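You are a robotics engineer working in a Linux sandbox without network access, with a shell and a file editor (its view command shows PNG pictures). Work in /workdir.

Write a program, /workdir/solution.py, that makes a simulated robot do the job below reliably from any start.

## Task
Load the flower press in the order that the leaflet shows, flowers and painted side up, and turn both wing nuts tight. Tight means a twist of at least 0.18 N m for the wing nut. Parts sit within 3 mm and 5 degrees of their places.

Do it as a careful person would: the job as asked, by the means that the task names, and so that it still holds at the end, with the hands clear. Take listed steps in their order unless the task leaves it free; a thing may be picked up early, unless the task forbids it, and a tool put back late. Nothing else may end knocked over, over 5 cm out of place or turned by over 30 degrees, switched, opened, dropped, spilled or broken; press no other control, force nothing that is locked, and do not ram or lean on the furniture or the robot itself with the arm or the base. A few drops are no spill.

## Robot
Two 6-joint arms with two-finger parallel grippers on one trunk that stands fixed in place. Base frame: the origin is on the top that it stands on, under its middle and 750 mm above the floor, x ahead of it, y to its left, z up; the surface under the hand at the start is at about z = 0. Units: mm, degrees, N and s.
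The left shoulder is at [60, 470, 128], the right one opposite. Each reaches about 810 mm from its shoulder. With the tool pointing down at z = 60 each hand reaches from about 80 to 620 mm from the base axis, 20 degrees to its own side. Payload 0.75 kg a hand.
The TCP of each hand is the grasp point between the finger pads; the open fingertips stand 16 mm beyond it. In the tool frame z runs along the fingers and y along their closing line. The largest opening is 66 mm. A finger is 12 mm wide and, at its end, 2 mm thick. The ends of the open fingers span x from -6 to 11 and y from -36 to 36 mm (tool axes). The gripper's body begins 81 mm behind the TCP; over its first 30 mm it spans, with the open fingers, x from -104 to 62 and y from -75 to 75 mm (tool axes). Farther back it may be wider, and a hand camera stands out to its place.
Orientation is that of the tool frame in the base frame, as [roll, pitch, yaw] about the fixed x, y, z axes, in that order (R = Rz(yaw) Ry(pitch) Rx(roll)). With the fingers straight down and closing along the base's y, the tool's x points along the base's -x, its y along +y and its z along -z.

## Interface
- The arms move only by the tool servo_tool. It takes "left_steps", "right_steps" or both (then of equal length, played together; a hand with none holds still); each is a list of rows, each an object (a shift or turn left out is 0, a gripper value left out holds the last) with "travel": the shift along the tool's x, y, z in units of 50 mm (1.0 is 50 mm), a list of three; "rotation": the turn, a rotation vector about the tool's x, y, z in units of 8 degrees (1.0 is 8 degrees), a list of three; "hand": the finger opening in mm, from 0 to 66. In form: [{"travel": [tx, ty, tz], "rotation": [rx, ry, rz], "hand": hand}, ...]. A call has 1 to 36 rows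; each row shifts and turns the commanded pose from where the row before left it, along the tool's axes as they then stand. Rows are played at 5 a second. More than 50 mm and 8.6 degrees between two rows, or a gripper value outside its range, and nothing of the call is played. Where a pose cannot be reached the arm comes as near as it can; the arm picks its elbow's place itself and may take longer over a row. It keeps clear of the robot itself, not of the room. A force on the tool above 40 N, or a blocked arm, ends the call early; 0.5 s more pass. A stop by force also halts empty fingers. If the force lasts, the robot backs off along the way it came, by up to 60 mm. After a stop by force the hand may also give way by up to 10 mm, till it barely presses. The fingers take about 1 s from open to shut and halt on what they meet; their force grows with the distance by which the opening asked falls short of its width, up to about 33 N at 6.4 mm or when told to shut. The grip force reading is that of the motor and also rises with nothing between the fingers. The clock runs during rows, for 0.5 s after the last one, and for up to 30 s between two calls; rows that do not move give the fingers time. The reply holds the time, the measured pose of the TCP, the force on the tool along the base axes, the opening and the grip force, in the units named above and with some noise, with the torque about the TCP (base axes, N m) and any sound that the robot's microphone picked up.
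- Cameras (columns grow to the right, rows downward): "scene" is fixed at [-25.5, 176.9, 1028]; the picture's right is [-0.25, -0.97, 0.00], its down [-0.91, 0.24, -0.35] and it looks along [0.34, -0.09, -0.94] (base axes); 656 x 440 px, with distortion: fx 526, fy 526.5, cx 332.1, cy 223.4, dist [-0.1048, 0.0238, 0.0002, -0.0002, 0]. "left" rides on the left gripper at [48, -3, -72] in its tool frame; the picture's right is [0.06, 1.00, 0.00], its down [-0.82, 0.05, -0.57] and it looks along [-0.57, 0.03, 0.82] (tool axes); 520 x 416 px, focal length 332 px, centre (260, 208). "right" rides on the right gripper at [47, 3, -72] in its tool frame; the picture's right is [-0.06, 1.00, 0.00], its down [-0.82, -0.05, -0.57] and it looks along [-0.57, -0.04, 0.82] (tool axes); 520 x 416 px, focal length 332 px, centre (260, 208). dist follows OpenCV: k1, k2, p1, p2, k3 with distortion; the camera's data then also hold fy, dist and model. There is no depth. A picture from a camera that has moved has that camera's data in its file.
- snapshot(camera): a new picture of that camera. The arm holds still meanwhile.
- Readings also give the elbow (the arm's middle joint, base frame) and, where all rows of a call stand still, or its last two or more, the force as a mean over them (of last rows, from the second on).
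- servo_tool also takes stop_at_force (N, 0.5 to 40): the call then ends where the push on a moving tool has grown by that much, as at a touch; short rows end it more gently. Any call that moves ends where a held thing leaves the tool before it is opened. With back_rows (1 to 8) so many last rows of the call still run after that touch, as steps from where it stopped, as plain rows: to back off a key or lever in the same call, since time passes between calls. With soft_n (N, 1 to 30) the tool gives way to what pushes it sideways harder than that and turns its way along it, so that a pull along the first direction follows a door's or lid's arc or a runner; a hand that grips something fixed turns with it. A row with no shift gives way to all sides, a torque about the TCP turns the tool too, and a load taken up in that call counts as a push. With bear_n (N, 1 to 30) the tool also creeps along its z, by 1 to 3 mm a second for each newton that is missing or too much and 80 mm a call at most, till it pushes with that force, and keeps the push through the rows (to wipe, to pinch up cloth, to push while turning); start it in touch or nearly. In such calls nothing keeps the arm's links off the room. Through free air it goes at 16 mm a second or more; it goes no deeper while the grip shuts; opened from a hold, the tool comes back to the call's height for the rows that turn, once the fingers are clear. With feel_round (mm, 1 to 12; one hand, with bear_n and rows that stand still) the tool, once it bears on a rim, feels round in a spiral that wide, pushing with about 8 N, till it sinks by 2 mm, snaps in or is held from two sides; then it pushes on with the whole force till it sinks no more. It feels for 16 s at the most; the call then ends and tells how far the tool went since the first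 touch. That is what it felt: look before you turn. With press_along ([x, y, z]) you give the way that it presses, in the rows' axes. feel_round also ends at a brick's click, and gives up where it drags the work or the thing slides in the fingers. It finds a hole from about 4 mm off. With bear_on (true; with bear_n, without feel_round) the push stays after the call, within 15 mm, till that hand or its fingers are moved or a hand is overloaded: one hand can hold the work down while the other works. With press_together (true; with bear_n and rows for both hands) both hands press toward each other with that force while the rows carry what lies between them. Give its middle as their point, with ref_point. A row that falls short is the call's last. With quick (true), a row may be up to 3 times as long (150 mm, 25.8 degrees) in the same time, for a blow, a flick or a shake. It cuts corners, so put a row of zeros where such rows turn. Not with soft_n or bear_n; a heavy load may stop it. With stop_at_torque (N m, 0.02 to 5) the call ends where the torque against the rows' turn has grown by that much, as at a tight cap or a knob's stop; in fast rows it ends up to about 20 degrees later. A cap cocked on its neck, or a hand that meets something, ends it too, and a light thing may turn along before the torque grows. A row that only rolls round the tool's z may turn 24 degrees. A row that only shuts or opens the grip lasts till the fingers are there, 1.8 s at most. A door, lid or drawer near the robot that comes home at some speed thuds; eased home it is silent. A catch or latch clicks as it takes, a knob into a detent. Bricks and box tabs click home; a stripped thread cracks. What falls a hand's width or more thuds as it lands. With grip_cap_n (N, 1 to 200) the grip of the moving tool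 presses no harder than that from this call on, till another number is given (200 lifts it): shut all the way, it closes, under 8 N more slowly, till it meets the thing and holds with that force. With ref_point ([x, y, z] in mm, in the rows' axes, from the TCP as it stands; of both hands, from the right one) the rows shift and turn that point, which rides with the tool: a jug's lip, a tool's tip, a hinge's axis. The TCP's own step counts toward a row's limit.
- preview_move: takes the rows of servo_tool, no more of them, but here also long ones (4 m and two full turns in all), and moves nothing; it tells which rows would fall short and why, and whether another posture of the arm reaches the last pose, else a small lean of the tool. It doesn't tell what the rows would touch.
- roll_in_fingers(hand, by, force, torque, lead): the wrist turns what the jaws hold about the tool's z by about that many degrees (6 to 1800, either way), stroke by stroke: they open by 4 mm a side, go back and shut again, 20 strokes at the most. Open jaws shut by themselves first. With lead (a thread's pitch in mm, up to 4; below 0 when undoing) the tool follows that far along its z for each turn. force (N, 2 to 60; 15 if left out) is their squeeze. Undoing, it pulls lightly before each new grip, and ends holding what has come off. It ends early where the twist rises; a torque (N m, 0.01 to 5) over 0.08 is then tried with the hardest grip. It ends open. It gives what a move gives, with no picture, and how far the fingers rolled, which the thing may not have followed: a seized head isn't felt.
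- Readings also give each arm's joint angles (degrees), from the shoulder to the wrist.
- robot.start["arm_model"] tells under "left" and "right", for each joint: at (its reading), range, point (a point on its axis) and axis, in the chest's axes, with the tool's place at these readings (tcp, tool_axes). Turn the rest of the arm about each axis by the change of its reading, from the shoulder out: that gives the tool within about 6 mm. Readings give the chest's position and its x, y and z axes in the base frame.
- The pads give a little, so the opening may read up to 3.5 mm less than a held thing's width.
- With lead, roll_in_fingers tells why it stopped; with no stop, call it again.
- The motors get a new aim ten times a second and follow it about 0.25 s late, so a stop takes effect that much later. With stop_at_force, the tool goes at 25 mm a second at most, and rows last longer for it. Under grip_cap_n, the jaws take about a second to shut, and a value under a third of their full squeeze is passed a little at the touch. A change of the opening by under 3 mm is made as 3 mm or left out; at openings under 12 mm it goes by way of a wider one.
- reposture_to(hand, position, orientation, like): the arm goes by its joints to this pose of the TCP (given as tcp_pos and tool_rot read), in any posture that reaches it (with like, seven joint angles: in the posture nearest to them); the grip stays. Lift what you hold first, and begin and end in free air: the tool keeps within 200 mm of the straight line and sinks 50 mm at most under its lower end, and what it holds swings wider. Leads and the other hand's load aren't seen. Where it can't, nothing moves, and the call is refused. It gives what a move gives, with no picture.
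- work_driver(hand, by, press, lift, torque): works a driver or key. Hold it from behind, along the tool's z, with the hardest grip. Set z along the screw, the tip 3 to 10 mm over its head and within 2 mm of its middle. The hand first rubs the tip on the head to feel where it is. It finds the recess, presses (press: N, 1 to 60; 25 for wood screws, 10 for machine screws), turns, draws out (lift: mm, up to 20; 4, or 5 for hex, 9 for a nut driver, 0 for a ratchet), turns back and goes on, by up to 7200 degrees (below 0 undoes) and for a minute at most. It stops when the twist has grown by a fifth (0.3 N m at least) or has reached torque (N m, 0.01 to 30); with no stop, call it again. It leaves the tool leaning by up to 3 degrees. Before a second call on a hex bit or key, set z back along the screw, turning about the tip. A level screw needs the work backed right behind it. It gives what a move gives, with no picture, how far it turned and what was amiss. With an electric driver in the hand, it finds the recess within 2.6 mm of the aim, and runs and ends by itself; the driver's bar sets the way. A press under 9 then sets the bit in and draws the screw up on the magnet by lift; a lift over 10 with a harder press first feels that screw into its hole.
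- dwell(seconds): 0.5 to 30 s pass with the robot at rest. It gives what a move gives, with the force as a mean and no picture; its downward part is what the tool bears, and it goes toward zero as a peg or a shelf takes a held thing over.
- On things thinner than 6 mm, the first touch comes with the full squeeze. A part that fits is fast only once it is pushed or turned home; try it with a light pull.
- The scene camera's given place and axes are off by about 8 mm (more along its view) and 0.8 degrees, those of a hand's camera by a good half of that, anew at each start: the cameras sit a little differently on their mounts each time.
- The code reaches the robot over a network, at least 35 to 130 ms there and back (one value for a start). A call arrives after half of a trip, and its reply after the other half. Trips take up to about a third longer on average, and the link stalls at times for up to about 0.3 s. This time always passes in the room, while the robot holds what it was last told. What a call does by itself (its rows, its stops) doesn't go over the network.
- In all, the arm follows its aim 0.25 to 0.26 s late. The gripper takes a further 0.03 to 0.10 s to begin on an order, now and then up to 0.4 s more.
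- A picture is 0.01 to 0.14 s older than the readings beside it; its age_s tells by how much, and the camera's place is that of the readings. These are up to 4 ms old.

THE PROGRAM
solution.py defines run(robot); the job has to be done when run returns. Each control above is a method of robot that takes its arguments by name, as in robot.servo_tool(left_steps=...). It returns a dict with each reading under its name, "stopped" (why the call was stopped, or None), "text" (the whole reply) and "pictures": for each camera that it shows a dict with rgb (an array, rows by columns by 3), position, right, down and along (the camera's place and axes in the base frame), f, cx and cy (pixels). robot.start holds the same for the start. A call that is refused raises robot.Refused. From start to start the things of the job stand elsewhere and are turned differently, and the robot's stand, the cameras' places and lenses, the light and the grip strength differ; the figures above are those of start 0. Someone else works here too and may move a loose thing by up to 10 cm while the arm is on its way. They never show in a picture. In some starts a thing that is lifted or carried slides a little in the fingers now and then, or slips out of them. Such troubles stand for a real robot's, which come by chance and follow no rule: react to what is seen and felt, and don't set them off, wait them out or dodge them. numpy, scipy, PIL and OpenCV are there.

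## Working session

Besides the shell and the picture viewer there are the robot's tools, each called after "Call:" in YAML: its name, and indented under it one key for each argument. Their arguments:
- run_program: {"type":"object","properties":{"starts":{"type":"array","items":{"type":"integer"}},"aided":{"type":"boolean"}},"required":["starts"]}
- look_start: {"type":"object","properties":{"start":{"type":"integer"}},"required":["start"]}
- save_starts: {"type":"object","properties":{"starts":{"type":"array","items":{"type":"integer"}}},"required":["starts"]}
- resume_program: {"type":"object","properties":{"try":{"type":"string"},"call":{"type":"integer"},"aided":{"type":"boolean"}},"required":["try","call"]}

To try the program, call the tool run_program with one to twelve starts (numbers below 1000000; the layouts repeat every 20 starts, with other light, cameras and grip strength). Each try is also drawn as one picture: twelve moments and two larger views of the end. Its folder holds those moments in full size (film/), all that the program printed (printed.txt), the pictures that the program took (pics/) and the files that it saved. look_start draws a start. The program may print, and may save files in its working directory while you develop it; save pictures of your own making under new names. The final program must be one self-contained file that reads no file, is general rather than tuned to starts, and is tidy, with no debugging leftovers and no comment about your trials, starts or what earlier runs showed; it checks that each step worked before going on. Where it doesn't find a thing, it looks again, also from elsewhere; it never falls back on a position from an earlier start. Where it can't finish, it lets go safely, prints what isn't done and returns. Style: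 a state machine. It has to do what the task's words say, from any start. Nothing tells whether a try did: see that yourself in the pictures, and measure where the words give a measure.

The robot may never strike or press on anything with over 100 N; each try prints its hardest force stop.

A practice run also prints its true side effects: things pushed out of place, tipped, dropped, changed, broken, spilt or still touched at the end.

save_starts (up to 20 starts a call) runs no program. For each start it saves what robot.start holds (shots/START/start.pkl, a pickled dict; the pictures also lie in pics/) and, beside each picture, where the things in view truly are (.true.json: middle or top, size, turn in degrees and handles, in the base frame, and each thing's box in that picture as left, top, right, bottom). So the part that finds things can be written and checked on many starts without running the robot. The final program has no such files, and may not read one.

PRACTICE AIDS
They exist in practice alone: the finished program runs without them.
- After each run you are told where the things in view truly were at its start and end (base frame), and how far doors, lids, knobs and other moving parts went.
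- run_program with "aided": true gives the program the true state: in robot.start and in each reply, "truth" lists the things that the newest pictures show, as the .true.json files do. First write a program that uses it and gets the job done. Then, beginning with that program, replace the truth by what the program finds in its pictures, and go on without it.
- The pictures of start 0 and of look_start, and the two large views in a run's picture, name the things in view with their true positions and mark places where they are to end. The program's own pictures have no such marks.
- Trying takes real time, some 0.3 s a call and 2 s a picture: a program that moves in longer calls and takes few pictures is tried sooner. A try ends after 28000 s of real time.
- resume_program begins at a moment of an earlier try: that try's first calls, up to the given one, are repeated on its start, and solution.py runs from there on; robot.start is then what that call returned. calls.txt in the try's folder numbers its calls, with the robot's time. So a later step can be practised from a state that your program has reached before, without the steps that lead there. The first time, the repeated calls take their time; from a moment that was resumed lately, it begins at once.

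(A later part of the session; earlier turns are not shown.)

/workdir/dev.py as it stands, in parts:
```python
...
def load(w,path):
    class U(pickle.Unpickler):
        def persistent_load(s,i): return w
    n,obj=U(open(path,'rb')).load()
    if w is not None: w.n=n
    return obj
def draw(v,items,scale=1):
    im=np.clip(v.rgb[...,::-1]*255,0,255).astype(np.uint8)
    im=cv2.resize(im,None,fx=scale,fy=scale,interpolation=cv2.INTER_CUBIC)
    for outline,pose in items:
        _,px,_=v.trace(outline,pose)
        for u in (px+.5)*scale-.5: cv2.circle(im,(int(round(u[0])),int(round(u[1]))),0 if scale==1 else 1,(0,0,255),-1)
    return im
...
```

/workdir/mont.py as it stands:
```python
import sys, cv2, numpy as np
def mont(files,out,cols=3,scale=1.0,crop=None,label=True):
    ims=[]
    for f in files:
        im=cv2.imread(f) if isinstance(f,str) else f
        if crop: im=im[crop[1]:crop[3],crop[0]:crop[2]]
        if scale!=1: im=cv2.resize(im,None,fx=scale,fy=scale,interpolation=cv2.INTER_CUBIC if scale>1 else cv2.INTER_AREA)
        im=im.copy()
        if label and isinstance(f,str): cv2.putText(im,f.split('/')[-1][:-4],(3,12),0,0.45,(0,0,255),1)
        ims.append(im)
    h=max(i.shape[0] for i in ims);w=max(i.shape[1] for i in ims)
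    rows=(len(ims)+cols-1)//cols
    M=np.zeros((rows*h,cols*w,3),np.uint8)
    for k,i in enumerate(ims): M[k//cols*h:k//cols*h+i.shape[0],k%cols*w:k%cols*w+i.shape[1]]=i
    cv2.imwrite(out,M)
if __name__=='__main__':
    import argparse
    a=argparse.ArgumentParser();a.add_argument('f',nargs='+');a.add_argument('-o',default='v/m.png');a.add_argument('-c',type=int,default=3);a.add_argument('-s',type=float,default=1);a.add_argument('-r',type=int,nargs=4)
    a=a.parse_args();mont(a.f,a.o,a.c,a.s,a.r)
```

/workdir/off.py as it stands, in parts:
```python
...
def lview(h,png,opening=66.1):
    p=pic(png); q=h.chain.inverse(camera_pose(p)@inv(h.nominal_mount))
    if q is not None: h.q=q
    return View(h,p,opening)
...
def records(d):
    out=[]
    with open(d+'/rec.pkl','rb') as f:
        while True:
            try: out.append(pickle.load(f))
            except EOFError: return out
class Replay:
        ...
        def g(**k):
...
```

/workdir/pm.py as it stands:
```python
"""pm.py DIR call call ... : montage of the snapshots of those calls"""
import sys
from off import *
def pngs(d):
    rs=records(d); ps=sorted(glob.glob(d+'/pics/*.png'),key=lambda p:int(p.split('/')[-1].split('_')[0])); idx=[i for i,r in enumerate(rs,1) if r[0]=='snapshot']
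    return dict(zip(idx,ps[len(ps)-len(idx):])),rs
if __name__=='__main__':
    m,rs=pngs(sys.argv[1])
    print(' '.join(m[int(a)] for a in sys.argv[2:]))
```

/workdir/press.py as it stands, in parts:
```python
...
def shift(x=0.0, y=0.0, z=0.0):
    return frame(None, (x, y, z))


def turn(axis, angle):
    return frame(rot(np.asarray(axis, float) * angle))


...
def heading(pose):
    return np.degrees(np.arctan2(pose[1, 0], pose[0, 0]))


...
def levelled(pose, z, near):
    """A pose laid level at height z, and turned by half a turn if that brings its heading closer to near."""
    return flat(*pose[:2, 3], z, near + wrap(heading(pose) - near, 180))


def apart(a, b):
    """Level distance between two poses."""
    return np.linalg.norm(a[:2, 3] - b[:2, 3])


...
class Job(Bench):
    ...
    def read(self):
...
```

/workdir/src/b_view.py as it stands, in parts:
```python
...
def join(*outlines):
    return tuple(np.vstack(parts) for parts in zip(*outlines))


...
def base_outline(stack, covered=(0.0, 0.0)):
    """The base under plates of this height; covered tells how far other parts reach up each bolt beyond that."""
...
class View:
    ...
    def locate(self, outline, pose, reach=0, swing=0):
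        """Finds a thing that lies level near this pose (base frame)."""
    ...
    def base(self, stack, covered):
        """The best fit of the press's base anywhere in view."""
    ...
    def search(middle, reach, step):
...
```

```bash
cd /workdir && python3 - <<'E'
from off import *
R=records('runs/054_start122')
last=None
for i,(n,k,r) in enumerate(R[38:168],39):
    if n=='snapshot' and r.get('truth'):
        b=[t for t in r['truth'] if 'base' in t['name']]
        print(i,k['camera'],[(t['centre'],t['yaw']) for t in b])
    elif n=='servo_tool':
        s='left' if 'left_steps' in k else 'right'
        rows=k[s+'_steps']; h=[x['hand'] for x in rows if 'hand' in x]
        if h==[0.0] or (not h and len(rows)>5): print('     ',i,s,len(rows),h,r[s+'_tcp_pos'],r[s+'_gripper_width'])
J=load(None,'runs/054_start122/ck_111.pkl'); print(J.lane)
E
python3 pm.py runs/054_start122 237 238 239; sed -n 236,241p runs/054_start122/calls.txt
```

```text
      39 left 20 [] [298.3, 48.8, 191.9] 65.9
40 left [([304.0, 21.0, 41.0], -134.0)]
      42 left 3 [0.0] [350.3, 59.8, 43.3] 5.1
      43 left 12 [] [363.8, 31.3, 41.6] 0.0
47 left [([308.0, 14.0, 41.0], -137.0)]
      49 left 3 [0.0] [358.5, 49.4, 44.0] 4.9
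      50 left 12 [] [364.7, 32.2, 41.8] 0.0
55 left [([308.0, 12.0, 41.0], -138.0)]
      58 left 3 [0.0] [361.2, 47.0, 44.9] 0.0
62 left [([306.0, 17.0, 41.0], -135.0)]
      64 left 3 [0.0] [355.0, 54.7, 43.9] 4.9
      65 left 12 [] [359.4, 37.4, 41.4] 0.0
70 left [([306.0, 16.0, 41.0], -135.0)]
      73 left 3 [0.0] [354.6, 54.4, 44.9] 4.9
      74 left 12 [] [362.2, 35.4, 41.3] 0.0
79 left [([308.0, 13.0, 41.0], -136.0)]
      82 left 3 [0.0] [355.7, 51.7, 45.0] 4.9
      83 left 12 [] [364.7, 25.8, 41.1] 0.0
88 left [([309.0, 6.0, 41.0], -137.0)]
      91 right 3 [0.0] [265.0, -33.9, 44.5] 0.0
96 right [([306.0, 2.0, 41.0], -136.0)]
      100 right 3 [0.0] [259.7, -44.7, 46.3] 4.9
      101 right 12 [] [210.4, -44.0, 42.0] 5.1
107 right [([265.0, -7.0, 41.0], -150.0)]
114 right [([265.0, -7.0, 41.0], -150.0)]
      117 left 3 [0.0] [324.8, 15.0, 40.3] 0.0
122 left [([264.0, -4.0, 41.0], -148.0)]
      124 left 3 [0.0] [320.1, 23.7, 42.0] 4.9
      125 left 12 [] [339.3, -6.7, 40.6] 4.9
131 left [([278.0, -20.0, 41.0], -159.0)]
      134 right 3 [0.0] [218.0, -38.3, 44.6] 0.0
139 right [([273.0, -25.0, 41.0], -157.0)]
      142 right 3 [0.0] [212.8, -50.7, 44.1] 5.1
      143 right 12 [] [207.0, -15.9, 43.8] 5.1
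148 right [([269.0, -1.0, 41.0], -166.0)]
      151 left 3 [0.0] [335.7, 3.1, 38.5] 0.0
156 left [([267.0, 1.0, 41.0], -165.0)]
      158 left 3 [0.0] [332.0, 9.5, 40.3] 5.1
      159 left 12 [] [338.0, -8.0, 40.2] 5.1
165 left [([273.0, -8.0, 41.0], -171.0)]
167 left [([273.0, -8.0, 41.0], -171.0)]
[np.float64(219.2919954894125), np.float64(-112.36382756120673)]
236 453.5 s servo_tool
237 457.7 s servo_tool
238 457.8 s snapshot
239 458.0 s snapshot
240 459.7 s servo_tool
241 460.5 s servo_toolTraceback (most recent call last):
  File "/workdir/pm.py", line 9, in <module>
    print(' '.join(m[int(a)] for a in sys.argv[2:]))
          ~~~~~~~~^^^^^^^^^^^^^^^^^^^^^^^^^^^^^^^^^
  File "/workdir/pm.py", line 9, in <genexpr>
    print(' '.join(m[int(a)] for a in sys.argv[2:]))
                   ~^^^^^^^^
KeyError: 237
```

```bash
cd /workdir && cat > t79.py <<'E'
from off import *
import sys,re
for d in sys.argv[1:]:
    R=records(d)
    end=int(re.search(r'STATE fit_part .*? call (\d+)',open(d+'/out.txt').read()).group(1))
    out=[]
    for i,(n,k,r) in enumerate(R[:end]):
        if n=='servo_tool':
            s='left' if 'left_steps' in k else 'right'
            h=[x['hand'] for x in k[s+'_steps'] if 'hand' in x]
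            if h==[0.0] and i>30:
                w=r[s+'_gripper_width']
                out.append(s[0]+('miss' if w<2 else 'lost' if R[i+1][2][s+'_gripper_width']<2 else 'ok'))
    print(d[5:],out,re.search(r'STATE fit_part .*',open(d+'/out.txt').read()).group(0)[-70:])
E
python3 t79.py runs/049_* runs/054_*; python3 mont.py $(python3 pm.py runs/054_start122 218 239 238) -o v/m.png -c 3 -s 0.9; sed -n 215,220p runs/054_start122/calls.txt
```

```text
049_start40 ['rok', 'rok'] all 75 real 179 [273.89   7.28  -6.32] [([277.0, 7.0, 41.0], -5.0, 0)]
049_start41 ['rok', 'rok'] ll 75 real 181 [273.5    4.58  -4.82] [([268.0, 6.0, 41.0], 175.0, 0)]
049_start42 ['llost', 'lok', 'rok', 'rok', 'lok'] 102 real 226 [267.59  -2.63   7.49] [([272.0, -7.0, 41.0], -173.0, 0)]
049_start43 ['rok', 'lok', 'rok', 'lok'] l 93 real 205 [271.69 -12.61  11.51] [([275.0, -12.0, 41.0], 12.0, 0)]
049_start44 ['lok', 'rok', 'lok', 'rok'] all 91 real 201 [273.3    9.45  -7.59] [([269.0, 8.0, 41.0], -8.0, 0)]
049_start45 ['llost', 'llost', 'lok'] l 80 real 178 [272.86  13.39  -5.07] [([277.0, 11.0, 41.0], 176.0, 0)]
049_start46 ['lok'] call 66 real 161 [272.5    4.96   1.05] [([273.0, 4.0, 41.0], 1.0, 0)]
049_start47 ['rlost', 'rlost', 'rok'] 82 real 189 [267.84  -9.6    4.48] [([263.0, -11.0, 41.0], -176.0, 0)]
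054_start115 ['rok', 'rok', 'lok', 'rok'] l 102 real 320 [272.92   7.15 -10.5 ] [([269.0, 9.0, 41.0], -11.0, 0)]
054_start116 ['rok', 'rok'] 80 real 254 [270.75  -6.52   6.14] [([279.0, -10.0, 41.0], -174.0, 0)]
054_start120 ['rok', 'rok'] ll 80 real 268 [271.04  10.35  -5.98] [([275.0, 11.0, 41.0], -5.0, 0)]
054_start121 ['rok', 'rok'] ll 80 real 257 [274.95   4.58  -5.62] [([270.0, 5.0, 41.0], 175.0, 0)]
054_start122 ['llost', 'llost', 'lmiss', 'llost', 'llost', 'llost', 'rmiss', 'rok', 'lmiss', 'lok', 'rmiss', 'rok', 'lmiss', 'lok'] 186 real 523 [267.47  -3.66   9.38] [([273.0, -8.0, 41.0], -171.0, 0)]
054_start123 ['rok', 'lok', 'rok', 'lok'] ll 98 real 334 [270.2   -9.42  12.39] [([272.0, -9.0, 41.0], 13.0, 0)]
054_start124 ['lok', 'rok', 'llost', 'lok'] ll 100 real 341 [265.39   2.55  -8.27] [([262.0, 0.0, 41.0], -9.0, 0)]
054_start125 ['llost', 'lok'] l 78 real 257 [275.65  13.46  -4.43] [([278.0, 11.0, 41.0], 176.0, 0)]
054_start126 ['lok'] all 71 real 246 [271.83   5.97  -0.91] [([273.0, 7.0, 41.0], -1.0, 0)]
054_start127 ['rok', 'rok'] l 82 real 281 [270.11  -3.98  -1.92] [([266.0, -4.0, 41.0], 178.0, 0)]
054_start130 ['rok'] ll 75 real 264 [281.78   0.05  -2.2 ] [([282.0, 0.0, 41.0], 178.0, 0)]
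054_start135 ['rok', 'rok', 'lok', 'rok']  102 real 325 [271.62   9.57  -9.93] [([270.0, 12.0, 41.0], -10.0, 0)]
215 416.7 s servo_tool
216 420.3 s servo_tool
217 420.4 s snapshot
218 420.6 s snapshot
219 424.7 s servo_tool
220 428.1 s servo_tool
```

View /workdir/v/m.png

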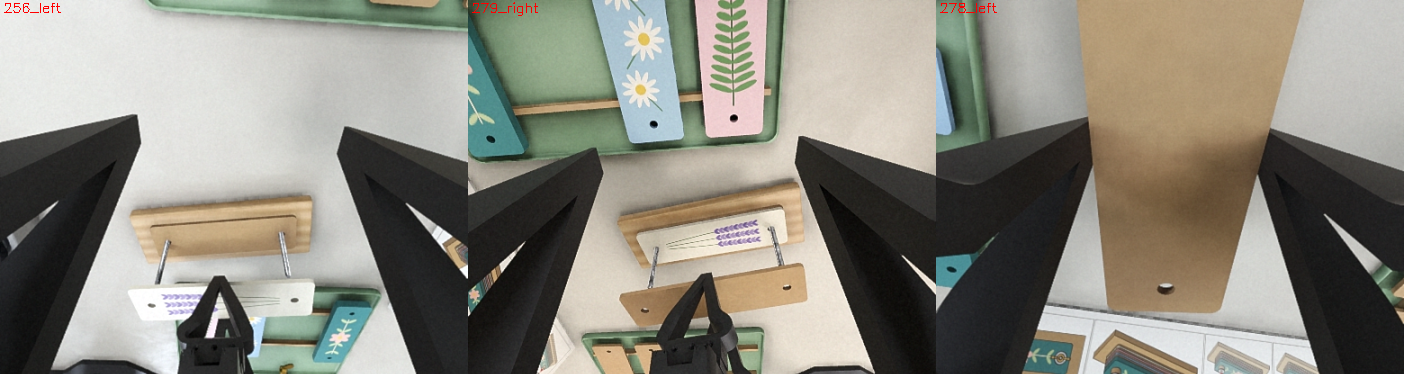

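```bash
cd /workdir && sed -n 1,330p src/b_view.py
```

```text
# ---------------------------------------------------------------- outlines
# An outline is, for an eye given in the thing's frame: edge points, outward normals and tangents.

def join(*outlines):
    return tuple(np.vstack(parts) for parts in zip(*outlines))


def level_edge(points, normals):
    return points, normals, np.cross(Z, normals)


def slab_outline(eye, length, width, height):
    """The silhouette of a slab with round corners whose top is at z = 0."""
    xs, ys = np.linspace(6 - length / 2, length / 2 - 6, 40), np.linspace(6 - width / 2, width / 2 - 6, 16)
    points = np.array([(x, s * width / 2, 0) for s in (1, -1) for x in xs]
                      + [(s * length / 2, y, 0) for s in (1, -1) for y in ys])
    normals = np.array([Y * s for s in (1, -1) for _ in xs] + [X * s for s in (1, -1) for _ in ys])
    points[((eye - points) * normals).sum(1) > 0, 2] = -height
    return level_edge(points, normals)


def circle_outline(centre, radius, count=16, eye=None, side=0):
    """A level circle; with an eye, only its near (side 1) or far (side -1) part."""
    angles = np.arange(count) * 2 * np.pi / count
    normals = np.c_[np.cos(angles), np.sin(angles), 0 * angles]
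    if side:
        normals = normals[side * (normals @ (eye - centre) - radius) > 0]
    return level_edge(centre + radius * normals, normals)


def rod_outline(eye, centre, radius, low, high, count):
    """The two flanks of an upright cylinder."""
    way = eye[:2] - centre[:2]
    middle, half = np.arctan2(way[1], way[0]), np.arccos(min(1.0, radius / (np.linalg.norm(way) + 1e-6)))
    normals = np.repeat([[np.cos(a), np.sin(a), 0] for a in (middle + half, middle - half)], count, 0)
    points = np.r_[centre[:2], 0] + radius * normals + np.outer(np.tile(np.linspace(low, high, count), 2), Z)
    return points, normals, np.tile(Z, (2 * count, 1))


def plate_outline(kind):
    def outline(eye):
        return join(slab_outline(eye, PLATE_LENGTH, PLATE_WIDTH, THICKNESS[kind]),
                    circle_outline(X * HOLE_X, HOLE_R), circle_outline(-X * HOLE_X, HOLE_R))
    return outline


def ring_outline(kind):
    """A spacer or a washer whose top is at z = 0."""
    radius, height, bevel = RING_RADIUS[kind], THICKNESS[kind], RING_BEVEL[kind]

    def outline(eye):
        parts = [circle_outline(-bevel * Z, radius, 56, eye, -1), circle_outline((bevel - height) * Z, radius, 56, eye, 1)]
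        if kind == "spacer":
            return join(*parts, circle_outline(0 * Z, HOLE_R, 20))
        if np.hypot(*eye[:2]) > 0.3 * eye[2] and eye[2] < 120:
            parts.append(circle_outline(0 * Z, radius - bevel, 56, eye, 1))
        return join(*parts, circle_outline(0 * Z, HOLE_R, 28, eye, 1), circle_outline(-height * Z, HOLE_R, 28, eye, -1))
    return outline


def nut_bodies():
    """The corners of a wing nut's hub and of both its wings."""
    rim = circle_outline(0 * Z, HUB_R, 20)[0]
    wing = np.array([(x, y, z) for y, z in WING for x in (WING_HALF, -WING_HALF)])
    return [np.vstack([rim + Z * (0.3 - THICKNESS["nut"]), rim + Z * (HUB_TOP - 0.3)]), wing, wing * [1, -1, 1]]


def nut_outline(eye, bodies=nut_bodies()):
    """The silhouette of a wing nut."""
    ahead = unit(Z * NUT_MIDDLE - eye)
    side = unit(np.cross(ahead, X if abs(ahead[0]) < 0.7 else Y))
    axes = np.array([side, np.cross(ahead, side)])

    def seen(points):
        return (points - eye) @ axes.T / ((points - eye) @ ahead)[:, None] * np.linalg.norm(eye)

    hulls = [body[cv2.convexHull(seen(body).astype(np.float32), returnPoints=False).ravel()] for body in bodies]
    parts = []
    for hull in hulls:
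        edges = np.roll(hull, -1, 0) - hull
        ends = np.r_[0, np.cumsum(np.linalg.norm(edges @ axes.T, axis=1))]
        along = np.arange(0.5, ends[-1], 1.3)
        edge = np.searchsorted(ends, along) - 1
        points = hull[edge] + ((along - ends[edge]) / np.diff(ends)[edge])[:, None] * edges[edge]
        normals, outside = unit(np.cross(edges[edge], ahead)), np.ones(len(points), bool)
        for other in hulls:
            if other is not hull:
                corners = seen(other)
                inward = unit(np.roll(corners, -1, 0) - corners)[:, ::-1] * [-1, 1]
                outside &= ((seen(points)[:, None] - corners) * inward).sum(2).min(1) < -0.4
        parts.append((points[outside], normals[outside], unit(edges[edge])[outside]))
    return join(*parts)


def wings_outline(eye):
    """What shows of a wing nut while fingers hold its hub."""
    outline = nut_outline(eye)
    return tuple(part[abs(outline[0][:, 1]) > HUB_R + 1.7] for part in outline)


def behind_box(eye, points, low, high):
    """Which points a box hides from the eye."""
    ray = points - eye + 1e-9
    a, b = (np.asarray(low) - eye) / ray, (np.asarray(high) - eye) / ray
    enter, leave = np.minimum(a, b).max(1), np.maximum(a, b).min(1)
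    return (enter < leave) & (enter < 1) & (leave > 0)


def base_outline(stack, covered=(0.0, 0.0)):
    """The base under plates of this height; covered tells how far other parts reach up each bolt beyond that."""
    def outline(eye):
        parts, top = [slab_outline(eye, BASE_LENGTH, BASE_WIDTH, BASE_SIDE)], BOLT_TOP - BASE_TOP
        for x, extra in zip((HOLE_X, -HOLE_X), covered):
            low = stack + extra + 4
            if low < top - 3:
                parts.append(rod_outline(eye, X * x, BOLT_R, low, top - 2, max(4, int((top - low) / 3))))
                parts.append(circle_outline(np.array([x, 0, top - 0.4]), BOLT_R - 0.1, 24, eye, -1))
        points, normals, tangents = join(*parts)
        half = np.array([PLATE_LENGTH / 2 + 3, PLATE_WIDTH / 2 + 3, 0])
        keep = ~behind_box(eye, points, -half, half + Z * (stack + 1)) | (stack == 0)
        return points[keep], normals[keep], tangents[keep]
    return outline


def finger_outline(opening):
    def outline(eye):
        parts = []
        for s in (1, -1):
            corners = (FINGER + Y * opening / 2) * [1, s, 1]
            for a, b, count, normal in ((0, 1, 14, X), (2, 3, 10, -Y * s), (3, 4, 16, -Y * s)):
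                along = np.linspace(0.1, 0.9, count)[:, None]
                parts.append((corners[a] + along * (corners[b] - corners[a]), np.tile(normal, (count, 1)),
                              np.tile(unit(corners[b] - corners[a]), (count, 1))))
        return join(*parts)
    return outline


# ---------------------------------------------------------------- pictures

# Colours as log(red / green) and log(blue / green) against the table, with how far they may stray.
COLOURS = {
    "tan": (0.12, -0.23, 0.1, 0.125), "tray": (-0.2, -0.16, 0.11, 0.11), "pink": (0.09, 0.06, 0.065, 0.07),
    "blue": (-0.15, 0.08, 0.105, 0.135), "teal": (-0.75, 0.04, 0.5, 0.13), "purple": (0.14, 0.35, 0.16, 0.22),
    "plain": (0.0, 0.0, 0.055, 0.065), "brass": (0.28, -1.2, 0.3, 0.72), "steel": (0.0, 0.06, 0.08, 0.12),
    "leaf": (-0.29, -0.39, 0.17, 0.2), "yolk": (0.04, -0.5, 0.08, 0.38),
}


class Fit:
    """An outline laid onto a picture: its pose, how well the edges agree, and how firmly they fix the pose."""

    def __init__(self, pose, share=0.0, count=0, firmness=None):
        self.pose, self.share, self.count, self.firmness = pose, share, count, firmness

    def good(self, share=0.62, count=40):
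        return self.share >= share and self.count >= count


def fit_outline(sights, outline, pose, spread, reaches=(6, 4, 3, 2, 2), prior=None):
    """Refines a pose on the edges of one or more views; it stays within about spread of the prior.

    Each sight is a view and the transform that takes the pose into that view's camera frame.
    """
    prior = pose if prior is None else prior
    x, spread = untwist(inv(prior) @ pose), np.asarray(spread, float)
    for reach in reaches:
        traces, found = [], []
        for view, into in sights:
            points, pixels, across = view.trace(outline, into @ prior @ twist(x))
            if len(points) < 10:
                return Fit(prior)
            offset, strength = view.edges(pixels, across, reach)
            traces.append((view, into @ prior, points, pixels + offset[:, None] * across, across))
            found = np.r_[found, strength > 1.0]

        def misses(x):
            return np.concatenate([((view.project(apply(start @ twist(x), points)) - targets) * across).sum(1)
                                   for view, start, points, targets, across in traces])

        for _ in range(3):
            weight = found / (1 + (misses(x) / (0.3 * reach)) ** 2) / max(0.7, reach / 4)
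            x, normal = gauss_newton(lambda x: np.r_[weight * misses(x), x / spread], x, 1)
    agree = found * (np.abs(misses(x)) < 0.45 * max(2, reaches[-1]))
    return Fit(prior @ twist(x), agree.mean(), agree.sum(), normal - np.diag(spread ** -2.0))


def triangulate(views, outline, pose, spread, reaches):
    """Refines a pose in the base frame on several views at once."""
    return fit_outline([(view, inv(view.camera)) for view in views], outline, pose, spread, reaches)


class View:
    """One picture from a hand's camera, evened out in brightness and colour."""

    def __init__(self, arm, picture, opening):
        self.arm, self.opening = arm, opening
        self.f = picture["f"]
        self.centre = np.array([picture["cx"], picture["cy"]]) - 0.5
        self.q = arm.chain.inverse(camera_pose(picture) @ inv(arm.nominal_mount), arm.q)
        self.raw = picture["rgb"]
        self.height, self.width = self.raw.shape[:2]
        self.develop()

    def develop(self):
        self.free = self.free_of_fingers()
        rgb = self.raw.astype(np.float32) + 1
        clipped = np.clip((rgb.min(2, keepdims=True) - 235) / 20, 0, 1)
        rgb = rgb / (self.arm.white * (1 - clipped) + clipped).astype(np.float32)
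        self.rgb = rgb / np.float32(np.percentile(rgb.max(2)[self.free], 80) / 0.82)
        lab = cv2.cvtColor(np.clip(self.rgb / 1.15, 0, 1), cv2.COLOR_RGB2Lab) * np.float32([0.65, 1.1, 1.1])
        self.lab = cv2.GaussianBlur(lab, (0, 0), 0.7)
        smooth = cv2.GaussianBlur(self.rgb, (0, 0), 0.9) + 0.01
        self.red, self.blue = np.log(smooth[..., 0] / smooth[..., 1]), np.log(smooth[..., 2] / smooth[..., 1])
        self.bright = smooth.max(2)

    @property
    def tool(self):
        return self.arm.true_pose(self.q)

    @property
    def camera(self):
        return self.tool @ self.arm.mount

    def project(self, points):
        """Pixels of points given in the camera's frame."""
        return points[..., :2] / np.maximum(points[..., 2:], 1.0) * self.f + self.centre

    def pixels(self, points):
        """Pixels of points given in the base frame."""
        return self.project(apply(inv(self.camera), points))

    def on_level(self, pixels, z):
        """Where the rays through these pixels meet the height z."""
        camera = self.camera
        offsets = (np.asarray(pixels, float) - self.centre) / self.f
        rays = np.concatenate([offsets, np.ones_like(offsets[..., :1])], -1) @ camera[:3, :3].T
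        return camera[:3, 3] + rays * ((z - camera[2, 3]) / np.minimum(rays[..., 2:], -1e-3))

    def free_of_fingers(self):
        mask = np.zeros((self.height, self.width), np.uint8)
        for s in (1, -1):
            root = FINGER[3] + 1.9 * (FINGER[4] - FINGER[3])
            corners = np.vstack([FINGER[0] + Y * 70, FINGER, root, root + Y * 70]) + Y * self.opening / 2
            pixels = self.project(apply(inv(self.arm.mount), corners * [1, s, 1]))
            cv2.fillPoly(mask, [np.round(pixels).astype(np.int32)], 1)
        return cv2.dilate(mask, np.ones((7, 7), np.uint8)) == 0

    def sees(self, pixels, border=3):
        col, row = np.round(pixels[..., 0]).astype(int), np.round(pixels[..., 1]).astype(int)
        inside = (col >= border) & (col < self.width - border) & (row >= border) & (row < self.height - border)
        return inside & self.free[np.clip(row, 0, self.height - 1), np.clip(col, 0, self.width - 1)]

    def colour(self, name):
        red, blue, red_range, blue_range = COLOURS[name]
        near = ((self.red - red) / red_range) ** 2 + ((self.blue - blue) / blue_range) ** 2 < 1
        return near & (self.bright > (0.15 if name == "brass" else 0.3)) & self.free

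    @staticmethod
    def sample(image, pixels):
        pixels = pixels.astype(np.float32)
        return cv2.remap(image, pixels[..., 0], pixels[..., 1], cv2.INTER_LINEAR, borderMode=cv2.BORDER_REPLICATE)

    def trace(self, outline, pose):
        """The visible points of an outline at this pose in the camera's frame, their pixels and their normals."""
        points, normals, tangents = outline(inv(pose)[:3, 3])
        seen = apply(pose, points)
        pixels = self.project(seen)
        across = unit((self.project(apply(pose, points + 0.1 * tangents)) - pixels)[:, ::-1] * [1, -1])
        across *= np.sign(((self.project(apply(pose, points + 0.1 * normals)) - pixels) * across).sum(1))[:, None]
        keep = self.sees(pixels) & (seen[:, 2] > 20)
        return points[keep], pixels[keep], across[keep]

    def edges(self, pixels, across, reach):
        """How far the likeliest edge lies along each normal, and its strength."""
        steps = np.arange(-reach - 1, reach + 1.01, 0.5)
        along = across[:, ::-1] * [1, -1]
        line = pixels[:, None] + steps[:, None] * across[:, None]
        profile = sum(self.sample(self.lab, line + k * along[:, None]) for k in (-1, 0, 1)) / 3
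        slope = np.linalg.norm(profile[:, 2:] - profile[:, :-2], axis=2)
        steps, inner = steps[2:-2], slope[:, 1:-1]
        peaks = (inner >= slope[:, 2:]) & (inner >= slope[:, :-2]) & self.sees(line[:, 2:-2], 1)
        score = peaks * inner * np.exp(-0.5 * (steps / reach) ** 2)
        rows, best = np.arange(len(pixels)), score.argmax(1)
        a, b, c = slope[rows, best], slope[rows, best + 1], slope[rows, best + 2]
        return steps[best] + np.clip(0.25 * (a - c) / np.minimum(a - 2 * b + c, -1e-6), -0.5, 0.5), score.max(1)

    def slide(self, outline, pose, reach, swing, step=2.0):
        """Tries shifts and turns of a pose (camera frame) within its own plane for the best-matching edges."""
        points, pixels, across = self.trace(outline, pose)
        if len(points) < 10:
            return pose
        grid = np.arange(-reach, reach + 0.01, step)
        offsets = np.array([(x, y, 0) for x in grid for y in grid])
        best = (-1, pose)
        for angle in np.arange(-swing, swing + 0.01, step):
            tried = self.project(apply(pose, apply(turn(Z, angle), points) + offsets[:, None]))
            span = across * max(1.5, 0.6 * step * self.f / pose[2, 3])
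            jump = np.linalg.norm(self.sample(self.lab, tried + span) - self.sample(self.lab, tried - span), axis=2)
            score = (np.minimum(jump, 14) * self.sees(tried)).sum(1)
            if score.max() > best[0]:
                best = (score.max(), pose @ shift(*offsets[score.argmax()]) @ turn(Z, angle))
        return best[1]

    def fit(self, outline, pose, spread, reaches=(6, 4, 3, 2, 2), prior=None):
        """Refines a pose given in the camera's frame."""
        return fit_outline([(self, np.eye(4))], outline, pose, spread, reaches, prior)

    def locate(self, outline, pose, reach=0, swing=0):
        """Finds a thing that lies level near this pose (base frame)."""
        camera = self.camera
        seen = inv(camera) @ pose
        if reach:
            seen = self.slide(outline, seen, reach, swing)
        doubt = self.arm.doubt
        fit = self.fit(outline, seen, [8, 8, 0.6 * doubt, 0.2 * doubt, 0.2 * doubt, 6],
                       (12, 9, 6, 4, 3, 2, 2) if doubt > 2 else (7, 5, 3, 2, 2))
        fit.seen, fit.pose = fit.pose, camera @ fit.pose
        return fit

    def held(self, kind, held, spread):
        """The fit of a part between the fingers, near this pose in the tool's frame."""
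        prior = inv(self.arm.mount) @ held
        if kind in RING_RADIUS:
            self.free = np.ones_like(self.free)
            outline, reaches = ring_outline(kind), (3, 2, 2)
        else:
            outline, reaches = nut_outline if kind == "nut" else plate_outline(kind), (6, 4, 3, 2, 2)
        near = [shift(x) for x in (0, 1.2, -1.2, 2.5, -2.5, 4, -4)]
        near += [shift(x) @ turn(Y, s * spread[4]) for x in (0, 2, -2) for s in (1, -1)]
```

```bash
cd /workdir && sed -n 331,600p src/b_view.py; cat off.py | sed -n 5,60p; cat pm.py
```

```text
        fit = max((self.fit(outline, prior @ start, spread, reaches, prior) for start in near), key=lambda fit: fit.count)
        if not fit.good(0.6, 20):
            slid = itertools.product((-6, -3, 0, 3, 6), (-9, -6, -3, 0, 3, 6, 9), (-20, -10, 0, 10, 20))
            fits = [self.fit(outline, prior @ shift(x, 0, z) @ turn(Y, pitch), spread, reaches) for x, z, pitch in slid]
            fit = max([fit] + [other for other in fits if other.good(0.7, 20)], key=lambda fit: fit.count)
        fit.pose = self.arm.mount @ fit.pose
        return fit

    def patch(self, pose, length, width):
        xs, ys = np.meshgrid(np.arange(-length / 2, length / 2 + 0.1), np.arange(-width / 2, width / 2 + 0.1))
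        return self.sample(self.lab, self.pixels(apply(pose, np.dstack([xs, ys, 0 * xs]))))

    def clutter(self, pose, length, width):
        """How much there is to see within a level box."""
        return np.abs(np.gradient(self.patch(pose, length, width), axis=(0, 1))).mean()

    def crowding(self, pose, width):
        """How far from plain and alike the ground is where two fingers would close on a thing of this width."""
        sides = [pose @ shift(0, s * (width / 2 + 6.5)) for s in (1, -1)]
        hues = np.vstack([self.patch(side, 16, 9) for side in sides])[..., 1:]
        return sum(self.clutter(side, 16, 9) for side in sides) + 0.3 * hues.std((0, 1)).sum()

    def from_above(self, z, scale=2.5, reach=330.0):
        """A grid of points on the level z round the spot looked at, their pixels and which are visible."""
        middle = self.on_level(self.centre - [0, 60], z)
        steps = np.arange(-reach, reach, scale)
        grid = np.dstack([*np.meshgrid(middle[0] + steps, middle[1] + steps), np.full((len(steps),) * 2, z)])
        pixels = self.pixels(grid)
        steep = np.linalg.norm(grid[..., :2] - self.camera[:2, 3], axis=2) < 1.8 * (self.camera[2, 3] - z)
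        return grid, pixels, self.sees(pixels) & steep

    def stencil(self, z, layers, period=180, most=4, scale=2.5):
        """Level poses at which coloured boxes match best.

        Each layer is (colour mask, weight, box, box cut out of it), a box being (middle x, length, width).
        """
        grid, pixels, visible = self.from_above(z, scale)
        steps = np.arange(-125, 125.1, scale)
        xs, ys = np.meshgrid(steps, steps)
        maps = [self.sample(layer[0].astype(np.float32), pixels) * visible for layer in layers]
        visible = visible.astype(np.float32)
        best, best_yaw = np.full(visible.shape, -9.0), np.zeros(visible.shape)
        for yaw in range(0, period, 6):
            c, s = np.cos(np.radians(yaw)), np.sin(np.radians(yaw))
            u, v, score = c * xs + s * ys, c * ys - s * xs, 0
            for image, (_, weight, *boxes) in zip(maps, layers):
                inside = [(abs(u - x) <= length / 2) & (abs(v) <= width / 2) for x, length, width in boxes]
                kernel = (inside[0] & ~inside[1] if len(boxes) > 1 else inside[0]).astype(np.float32)
                kernel /= kernel.sum()
                cover = cv2.filter2D(visible, -1, kernel, borderType=cv2.BORDER_CONSTANT)
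                share = cv2.filter2D(image, -1, kernel, borderType=cv2.BORDER_CONSTANT)
                score = score + weight * share / (0.3 + 0.7 * cover)
            best_yaw[score > best] = yaw
            best = np.maximum(best, score)
        found = []
        for _ in range(most):
            at = np.unravel_index(best.argmax(), best.shape)
            found.append((best[at], flat(*grid[at], best_yaw[at])))
            local = apply(inv(found[-1][1]), grid)
            best[(abs(local[..., 0]) < 100) & (abs(local[..., 1]) < 45)] = -9
        return found

    def share(self, mask, pose, length, width):
        """The part of a level box's visible area that the mask covers, and the part that is visible."""
        xs, ys = np.meshgrid(np.linspace(-length / 2, length / 2, 41), np.linspace(-width / 2, width / 2, 15))
        pixels = self.pixels(apply(pose, np.dstack([xs, ys, 0 * xs])))
        visible = self.sees(pixels)
        return (self.sample(mask.astype(np.float32), pixels) * visible).sum() / max(1, visible.sum()), visible.mean()

    def plate_kind(self, pose):
        """Which plate lies at this pose, or None; pale papers go by their flowers, as bright light bleaches them."""
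        shares = {name: self.share(self.colour(name), pose, PLATE_LENGTH - 10, PLATE_WIDTH - 8)[0] for name in COLOURS}
        pale = shares["plain"] + shares["pink"] + shares["blue"] > 0.35
        tests = {"card": shares["tan"] > 0.65, "board": shares["teal"] > 0.4,
                 "fern": pale and (shares["leaf"] > 0.04 or shares["pink"] > 0.4),
                 "lavender": pale and shares["purple"] > 0.025,
                 "daisy": shares["blue"] > 0.3 or (shares["plain"] + shares["blue"] > 0.75 and shares["yolk"] > 0.006)}
        return next((kind for kind, passed in tests.items() if passed), None)

    def on_tray(self, pose):
        """Whether a tray shows round a plate in this pose; if not, that may be a part of the base."""
        return self.share(self.colour("tray"), pose, PLATE_LENGTH + 24, PLATE_WIDTH + 24)[0] > 0.05

    def leaning_plate(self, kind, pose):
        """The best fit of a plate that is seen near this pose but need not lie level."""
        outline, camera, fits = plate_outline(kind), self.camera, []
        for roll, pitch in itertools.product(range(-36, 37, 12), range(-16, 17, 8)):
            lean = turn(Y, pitch) @ turn(X, roll)
            z = max(pose[2, 3], THICKNESS[kind] + abs(lean[2, :2]) @ (PLATE_LENGTH, PLATE_WIDTH) / 2)
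            start = inv(camera) @ flat(*self.on_level(self.pixels(pose[:3, 3]), z), heading(pose)) @ lean
            fits.append(self.fit(outline, self.slide(outline, start, 10, 6), (8, 8, 12, 6, 4, 6), (9, 6, 4, 3, 2, 2)))
        fit = max(fits, key=lambda fit: fit.count)
        fit.pose = camera @ fit.pose
        return fit

    def plates(self, kind, leaning=False):
        """Fits of all plates of this kind in view: on the tray's rails, lower down or, if asked for, leaning."""
        whole, around = (0, PLATE_LENGTH, PLATE_WIDTH), (0, PLATE_LENGTH + 24, PLATE_WIDTH + 24)
        mask = self.colour({"card": "tan", "lavender": "purple", "fern": "leaf", "daisy": "blue", "board": "teal"}[kind])
        if kind in ("lavender", "fern"):
            paper = self.colour("plain") | self.colour("pink") & (kind == "fern")
            flower = (31, 50, 28) if kind == "lavender" else (0, 112, 28)
            layers = [(mask, 1.2, flower), (mask | paper, 0.4, whole), (mask | paper, -0.3, around, whole)]
        else:
            layers = [(mask, 1, whole, (0, 110, 30)), (mask, -1, around, whole)]
        if mask.sum() < 100:
            return []
        fits = []
        for level in (RAIL_TOP, 0.0):
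            z = level + THICKNESS[kind]
            for score, pose in self.stencil(z, layers, 360 if kind == "lavender" else 180, 4 if kind == "card" else 1):
                if score > 0.4 and all(apart(pose, other.pose) > 35 for other in fits):
                    fit = self.locate(plate_outline(kind), pose, 8, 6)
                    if leaning and not fit.good(count=50):
                        fit = self.leaning_plate(kind, pose)
                    if fit.good(count=50) and self.plate_kind(fit.pose) == kind:
                        fits.append(fit)
            if fits and kind != "card":
                break
        return fits

    def base(self, stack, covered):
        """The best fit of the press's base anywhere in view."""
        mask, whole = self.colour("tan"), (0, BASE_LENGTH + 4, BASE_WIDTH + 4)
        around = (0, BASE_LENGTH + 34, BASE_WIDTH + 34)
        layers = [(mask, 1, whole, (0, PLATE_LENGTH, PLATE_WIDTH)), (mask | self.colour("tray"), -1, around, whole)]
        fits = [self.locate(base_outline(stack, covered), shift(z=3) @ pose, 10, 6)
                for score, pose in self.stencil(BASE_TOP - 3, layers, most=2) if score > 0.35]
        return max(fits, key=lambda fit: fit.share * fit.good(), default=Fit(None))

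    def rings(self, kind, z):
        """Fits of the spacers or washers in view whose tops lie at about this height."""
        grid, pixels, visible = self.from_above(z, 1.0, 230.0)
        lab, radius = self.sample(self.lab, pixels), RING_RADIUS[kind]
        tint = self.sample(self.colour("tan" if kind == "spacer" else "steel").astype(np.float32), pixels) * visible
        face, rim, bore = np.zeros((3, *visible.shape), np.float32)
        for angle in np.arange(12) * np.pi / 6:
            def at(image, distance):
                return np.roll(image, np.round(distance * np.array([np.sin(angle), np.cos(angle)])).astype(int), (0, 1))
            face += at(tint, 7) / 12
            rim += np.minimum(np.linalg.norm(at(lab, radius + 2.5) - at(lab, radius - 2.5), axis=2) / 9, 1) / 12
            bore += np.minimum(np.linalg.norm(at(lab, 6) - at(lab, 2), axis=2) / 12, 1) / 12
        score, fits = face * rim * bore, []
        while score.max() > 0.3 and len(fits) < 6:
            spot = grid[np.unravel_index(score.argmax(), score.shape)]
            score[np.linalg.norm(grid - spot, axis=2) < 16] = 0
            fit = self.fit(ring_outline(kind), inv(self.camera) @ shift(*spot), (3, 3, 3, 1, 1, 1), (4, 3, 2, 2))
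            fit.pose = self.camera @ fit.pose
            fits.append(fit)
        return fits

    def shows_plate(self, kind, pose):
        """Whether a plate lies at this pose; a card's edges hardly show against the base, so its colour has to do."""
        fit = self.locate(plate_outline(kind), pose, 6, 2)
        LOG.append((kind, round(fit.share, 2), fit.count, self.plate_kind(pose), (fit.pose - pose)[:3, 3]))  # dev
        if kind == "card":
            return self.plate_kind(pose) == kind
        return self.plate_kind(fit.pose) == kind and fit.good(0.55) and np.linalg.norm((fit.pose - pose)[:3, 3]) < 7

    def shows_ring(self, kind, pose):
        """Whether a spacer or a washer sits level on a bolt at this pose."""
        outline = ring_outline(kind)
        start = self.camera @ self.slide(outline, inv(self.camera) @ pose, 7.5, 0, 1.5)
        fit = triangulate([self], outline, start, (2, 2, 1.5, 1, 1, 0.1), (7, 5, 4, 3))
        pixels = self.pixels(apply(fit.pose, [circle_outline(0 * Z, radius, 24)[0] for radius in (6, 7, 8, 9)]))
        red, blue = (np.median(self.sample(image, pixels)) for image in (self.red, self.blue))
        LOG.append((kind, round(fit.share, 2), fit.count, round(red, 2), round(blue, 2), (fit.pose - pose)[:3, 3]))  # dev
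        return fit.good(0.55, 25) and apart(fit.pose, pose) < 8.5 and red > -0.2 and (blue < -0.1) == (kind == "spacer")

    def brassiness(self):
        """From 0 to 1, how much each pixel looks like brass; a glaring highlight may be."""
        yellow = np.clip((-self.blue - 0.3) / 0.3, 0, 1) * (self.red > -0.08) * (self.bright > 0.12)
        glare = np.clip((self.bright - 1.0 + 0.1 * np.clip(-self.blue / 0.08, 0, 1) * (self.red > -0.08)) / 0.1, 0, 1)
        return np.maximum(yellow, 0.6 * glare).astype(np.float32)

    def brass_spots(self, z):
        """Places at this height where there is about a nut's worth of brass."""
        grid, pixels, visible = self.from_above(z, 2.0, 260.0)
        brass = self.sample(self.colour("brass").astype(np.float32), pixels) * visible
        amount = 4 * cv2.filter2D(brass, -1, cv2.getStructuringElement(cv2.MORPH_ELLIPSE, (25, 25)).astype(np.float32))
        spots = []
        while amount.max() > 45 and len(spots) < 5:
            near = np.linalg.norm(grid - grid[np.unravel_index(amount.argmax(), amount.shape)], axis=2) < 25
            spots.append(np.average(grid[near], 0, brass[near] + 1e-6))
            amount[np.linalg.norm(grid - spots[-1], axis=2) < 42] = 0
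        return spots

    def nut_guesses(self, outline, poses, plane, most=8):
        """Those of these poses, shifted within a plane, in which a nut's silhouette best matches the brass."""
        image, into, guesses = cv2.GaussianBlur(self.brassiness(), (0, 0), 1.0), inv(self.camera), []
        grid, middle = np.arange(-12, 12.1, 1.5), apply(poses[0], Z * NUT_MIDDLE)
        offsets = np.array([(a, b) for a in grid for b in grid]) @ plane
        moved = self.pixels(middle + offsets) - self.pixels(middle)
        for pose in poses:
            _, pixels, across = self.trace(outline, into @ pose)
            tried = pixels + moved[:, None]
            if len(pixels) > 20:
                score = (self.sample(image, tried - 2.5 * across) - self.sample(image, tried + 2.5 * across)).sum(1)
                guesses.append((score.max() / (len(pixels) + 30), shift(*offsets[score.argmax()]) @ pose))
        return [pose for _, pose in sorted(guesses, key=lambda guess: -guess[0])[:most]]


def locate_nut(views, outline, poses, plane, spread):
    """The best fit of a wing nut that is in about one of these poses, give or take a shift within a plane."""
    guesses = [pose for view in views for pose in view.nut_guesses(outline, poses, plane)]
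    fits = [triangulate(views, outline, pose, spread, (9, 6, 4, 3, 3, 2)) for pose in guesses]
    return max(fits, key=lambda fit: fit.share, default=Fit(None))


# ---------------------------------------------------------------- the leaflet

# How strongly a panel that shows each plate is tinted green, yellow, pink and blue.
DRAWN = {"card": (0.01, 0.33, 0.01, 0.01), "lavender": (0.0, 0.13, 0.02, 0.0), "fern": (0.0, 0.12, 0.14, 0.0),
         "daisy": (0.12, 0.13, 0.02, 0.07), "board": (0.42, 0.13, 0.0, 0.0)}


def stroke(y, height, length, slope=0.0):
    """Points along a line on the leaflet's sheet, given by its middle, in the leaflet's frame."""
    along = np.linspace(-length / 2, length / 2, 14)
    return apply(turn(Y, LEAFLET_LEAN), np.c_[0 * along, y + along, height + slope * along])


def locate_leaflet(views):
    """The leaflet's pose, found by its two drawings of the finished press, and how well they match (0 to 1)."""
    teal = np.vstack([stroke(-143, 38, 80), stroke(-143, 57, 80), stroke(-22, 53, 70, 0.25)])
    brown = np.vstack([stroke(-143, 29, 100), stroke(-143, 66, 100), stroke(-15, 29, 80, 0.24)])
    paper = np.vstack([stroke(-143, 16, 100), stroke(-143, 79, 100), stroke(-15, 14, 80, 0.24)])
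    layers = []
    for view in views:
        tints = [np.clip(-view.red / 0.3, 0, 1), np.clip(-view.blue / 0.35, 0, 1) * (view.red > 0)]
        layers += [(view, image.astype(np.float32), points)
                   for image, points in zip(tints + [1 - np.maximum(*tints)], (teal, brown, paper))]

    def search(middle, reach, step):
        xs, ys, yaws = (np.arange(m - r, m + r + 0.1, s) for m, r, s in zip(middle, reach, step))
        places, best = np.array([(x, y, 0) for x in xs for y in ys]), (-1, middle)
        for yaw in yaws:
            hits, seen = np.zeros((2, len(layers), len(places)))
            for i, (view, image, points) in enumerate(layers):
                pixels = view.pixels(apply(turn(Z, yaw), points) + places[:, None])
                visible = view.sees(pixels)
                hits[i], seen[i] = (view.sample(image, pixels) * visible).mean(1), visible.mean(1)
            hits, seen = (values.reshape(-1, 3, len(places)).sum(0) for values in (hits, seen))
            score = (hits / np.maximum(seen, 0.9)).prod(0) ** (1 / 3)
            best = max(best, (score.max(), (*places[score.argmax(), :2], yaw)))
        return best

    score, (x, y, yaw) = search(search((550, 20, 0), (102, 228, 16), (6, 8, 8))[1], (9, 9, 6), (1.5, 1.5, 1))
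    return flat(x, y, 0, yaw), score


def read_leaflet(views, leaflet):
    """The plates that panels 2 to 9 show, in order; None if a panel is not in view."""
    kinds, costs = ["card"] * 3 + list(DRAWN), []
    for panel in range(1, 9):
        y, height = 161 - 79.5 * (panel % 5), 218 - 85 * (panel // 5)
        patch, tints = apply(leaflet, [stroke(y, height + up, 50, 0.25) for up in np.arange(-22, 22.1, 1.5)]), []
        for view in views:
            if view.sees(view.pixels(patch)).all():
                rgb = view.sample(view.rgb, view.pixels(patch)).reshape(-1, 3)
                rgb = rgb / np.median(rgb[rgb.sum(1) >= np.percentile(rgb.sum(1), 75)], 0)
                red, blue = np.log(rgb[:, [0, 2]] / rgb[:, [1]]).T
                tints.append(np.percentile([-red, -blue, red + blue, blue], 90, axis=1))
        if not tints:
            return None
        costs.append([np.linalg.norm(np.mean(tints, 0) - DRAWN[kind]) for kind in kinds])
    return [kinds[column] for column in linear_sum_assignment(costs)[1]]
LOG = []  # dev
from dev import load, draw, xyh
from mont import mont
np.set_printoptions(precision=2,suppress=True,linewidth=170)
class FakeRobot:
    def __init__(s,start): s.start=start
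def pic(png):
    d=json.load(open(png[:-4]+'.json')); d['rgb']=cv2.imread(png)[...,::-1].copy(); return d
def lview(h,png,opening=66.1):
    p=pic(png); q=h.chain.inverse(camera_pose(p)@inv(h.nominal_mount))
    if q is not None: h.q=q
    return View(h,p,opening)
def last(): return sorted(glob.glob('/workdir/runs/*'))[-1]

class End(BaseException): pass
def records(d):
    out=[]
    with open(d+'/rec.pkl','rb') as f:
        while True:
            try: out.append(pickle.load(f))
            except EOFError: return out
class Replay:
    """gives back the recorded replies of a run, with its pictures"""
    class Refused(Exception): pass
    def __init__(s,d,n0=0):
        s.start=pickle.load(open(d+'/start.pkl','rb')); s.recs=records(d); s.i=0; s.n=n0; s.truth=s.start.get('truth'); s.t=0
        pngs=[p for p in sorted(glob.glob(d+'/pics/*.png'))]
        ns=sum(r[0]=='snapshot' for r in s.recs); s.pngs=pngs[len(pngs)-ns:]; s.k=0
    def __getattr__(s,name):
        def g(**k):
            if s.i>=len(s.recs): raise End('recording over')
            n,a,r=s.recs[s.i]; s.i+=1; s.n+=1
            if n!=name: raise End(f'diverged at {s.n}: {name} for {n}')
            if isinstance(r,str): raise s.Refused(r)
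            if name=='snapshot':
                s.png=s.pngs[s.k]; s.k+=1
                r['pictures'][a['camera']]['rgb']=cv2.imread(s.png)[...,::-1].copy()
            if r.get('truth'): s.truth=r['truth']
            s.t=r.get('time_s',s.t)
            return r
        return g
"""pm.py DIR call call ... : montage of the snapshots of those calls"""
import sys
from off import *
def pngs(d):
    rs=records(d); ps=sorted(glob.glob(d+'/pics/*.png'),key=lambda p:int(p.split('/')[-1].split('_')[0])); idx=[i for i,r in enumerate(rs,1) if r[0]=='snapshot']
    return dict(zip(idx,ps[len(ps)-len(idx):])),rs
if __name__=='__main__':
    m,rs=pngs(sys.argv[1])
    print(' '.join(m[int(a)] for a in sys.argv[2:]))
```

```bash
cd /workdir && cat > t80.py <<'E'
from pm import *
d='runs/054_start122'; m,rs=pngs(d)
J=load(None,d+'/ck_228.pkl'); h=J.right
v=lview(h,m[239]); 
f=v.locate(base_outline(J.stack,J.covered),J.base,10,6); g=v.base(J.stack,J.covered)
print(xyh(J.base),xyh(f.pose),f.share,f.count); print(xyh(g.pose),g.share,g.count)
a=draw(v,[(base_outline(J.stack),f.seen)],2)[330:650,280:820]; b=draw(v,[(base_outline(J.stack),g.seen)],2)[330:650,280:820]
cv2.imwrite('v/m.png',np.hstack([a,b]))
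E
python3 t80.py
```

```text
[268.19  -9.34  14.2   10.73   0.  ] [268.26 -12.05  14.11  12.35   0.15] 0.5490196078431373 112.0
[161.09 107.4   14.44  11.86   0.06] 0.425531914893617 40.0
```

View /workdir/v/m.png

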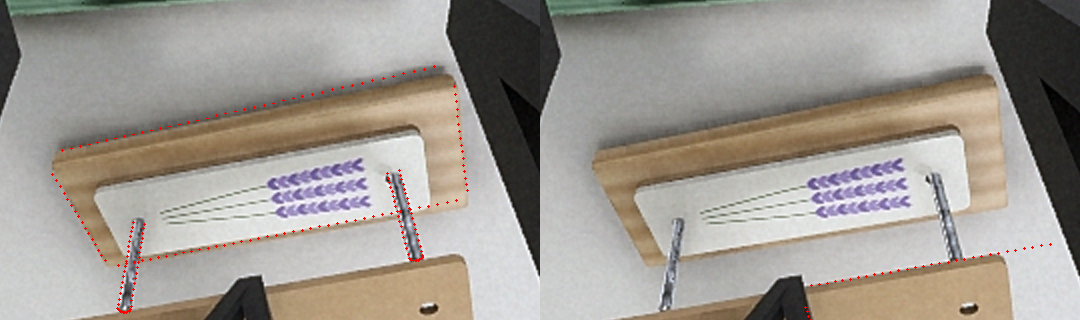

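```bash
cd /workdir && cat > t81.py <<'E'
from pm import *
import re,sys
out=[]
for d in sorted(glob.glob('runs/054_*')):
    m,rs=pngs(d)
    st=[(x.group(1),int(x.group(2))) for x in re.finditer(r'STATE (\w+) .*? call (\d+)',open(d+'/out.txt').read())]
    row=[]
    for (name,a),(_,b) in zip(st,st[1:]):
        if name not in('fit_part','fit_nut'): continue
        J=None
        for c in range(a+1,b):
            if c in m and c-1 in m and rs[c-1][1]['camera']!=rs[c-2][1]['camera']:
                J=J or load(None,f'{d}/ck_{a}.pkl'); h=getattr(J,rs[c-1][1]['camera']); v=lview(h,m[c])
                o=base_outline(J.stack,J.covered)
                f=v.locate(o,J.base,10,6)
                fs=[v.locate(o,f0) for f0 in [J.base]+[levelled(f.pose,BASE_TOP,heading(J.base))@shift(y=y)@turn(Z,t) for y in(-3,3) for t in(-1.5,1.5)]] if f.share<.9 else [f]
                g=max(fs+[f],key=lambda x:x.count)
                row.append(f'{f.share:.2f}'+(f'>{g.share:.2f}({apart(f.pose,g.pose):.1f})' if g.share>f.share+.03 else ''))
                break
    print(d[5:],' '.join(row),flush=True)
E
timeout 550 python3 t81.py
```

```text
054_start115 0.97 0.87 0.78 0.83 0.91 0.87 0.94 0.83 0.85 0.90 0.91 0.85 0.84 0.95
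054_start116 0.88 0.84 0.80 0.84 0.82 0.83 0.84 0.85 0.91 0.93 0.78 0.78 0.93 0.95
054_start120 0.94 0.90 0.77 0.93 0.92 0.93 0.89 0.87 0.86 0.85 0.87 0.87 0.95 0.97
054_start121 0.88 0.89 0.89 0.87 0.84 0.86 0.92 0.89 0.86 0.89 0.89 0.87 0.90 0.97
054_start122 0.85 0.81 0.55>0.77(2.3) 0.65>0.69(0.1) 0.82 0.72 0.79 0.81 0.80 0.93 0.99 0.90 0.80 0.93 0.95
054_start123 0.88 0.84 0.84 0.80 0.87 0.81 0.83 0.79 0.94 0.90 0.88 0.85 0.89 0.99
054_start124 0.91 0.88 0.83 0.83 0.81 0.83 0.90 0.85 0.86 0.93 0.90 0.87 0.95 0.95
054_start125 0.95 0.89 0.76 0.86 0.85 0.86 0.83 0.87 0.93 0.94 0.87 0.84 0.96 0.90
054_start126 0.95 0.92 0.69 0.85 0.90 0.87 0.94 0.84 0.90 0.96 0.87 0.80 0.92 0.96
054_start127 0.96 0.89 0.91 0.84 0.93 0.91 0.94 0.84 0.86 0.88 0.90 0.86 0.91 0.96
054_start130 0.94 0.87 0.85 0.80 0.83 0.86 0.81 0.74 0.87 0.95 0.80 0.90 0.90 0.91
054_start135 0.89 0.93 0.83 0.91 0.84 0.89 0.95 0.82 0.96 0.92 0.88 0.88 0.88 0.99
```

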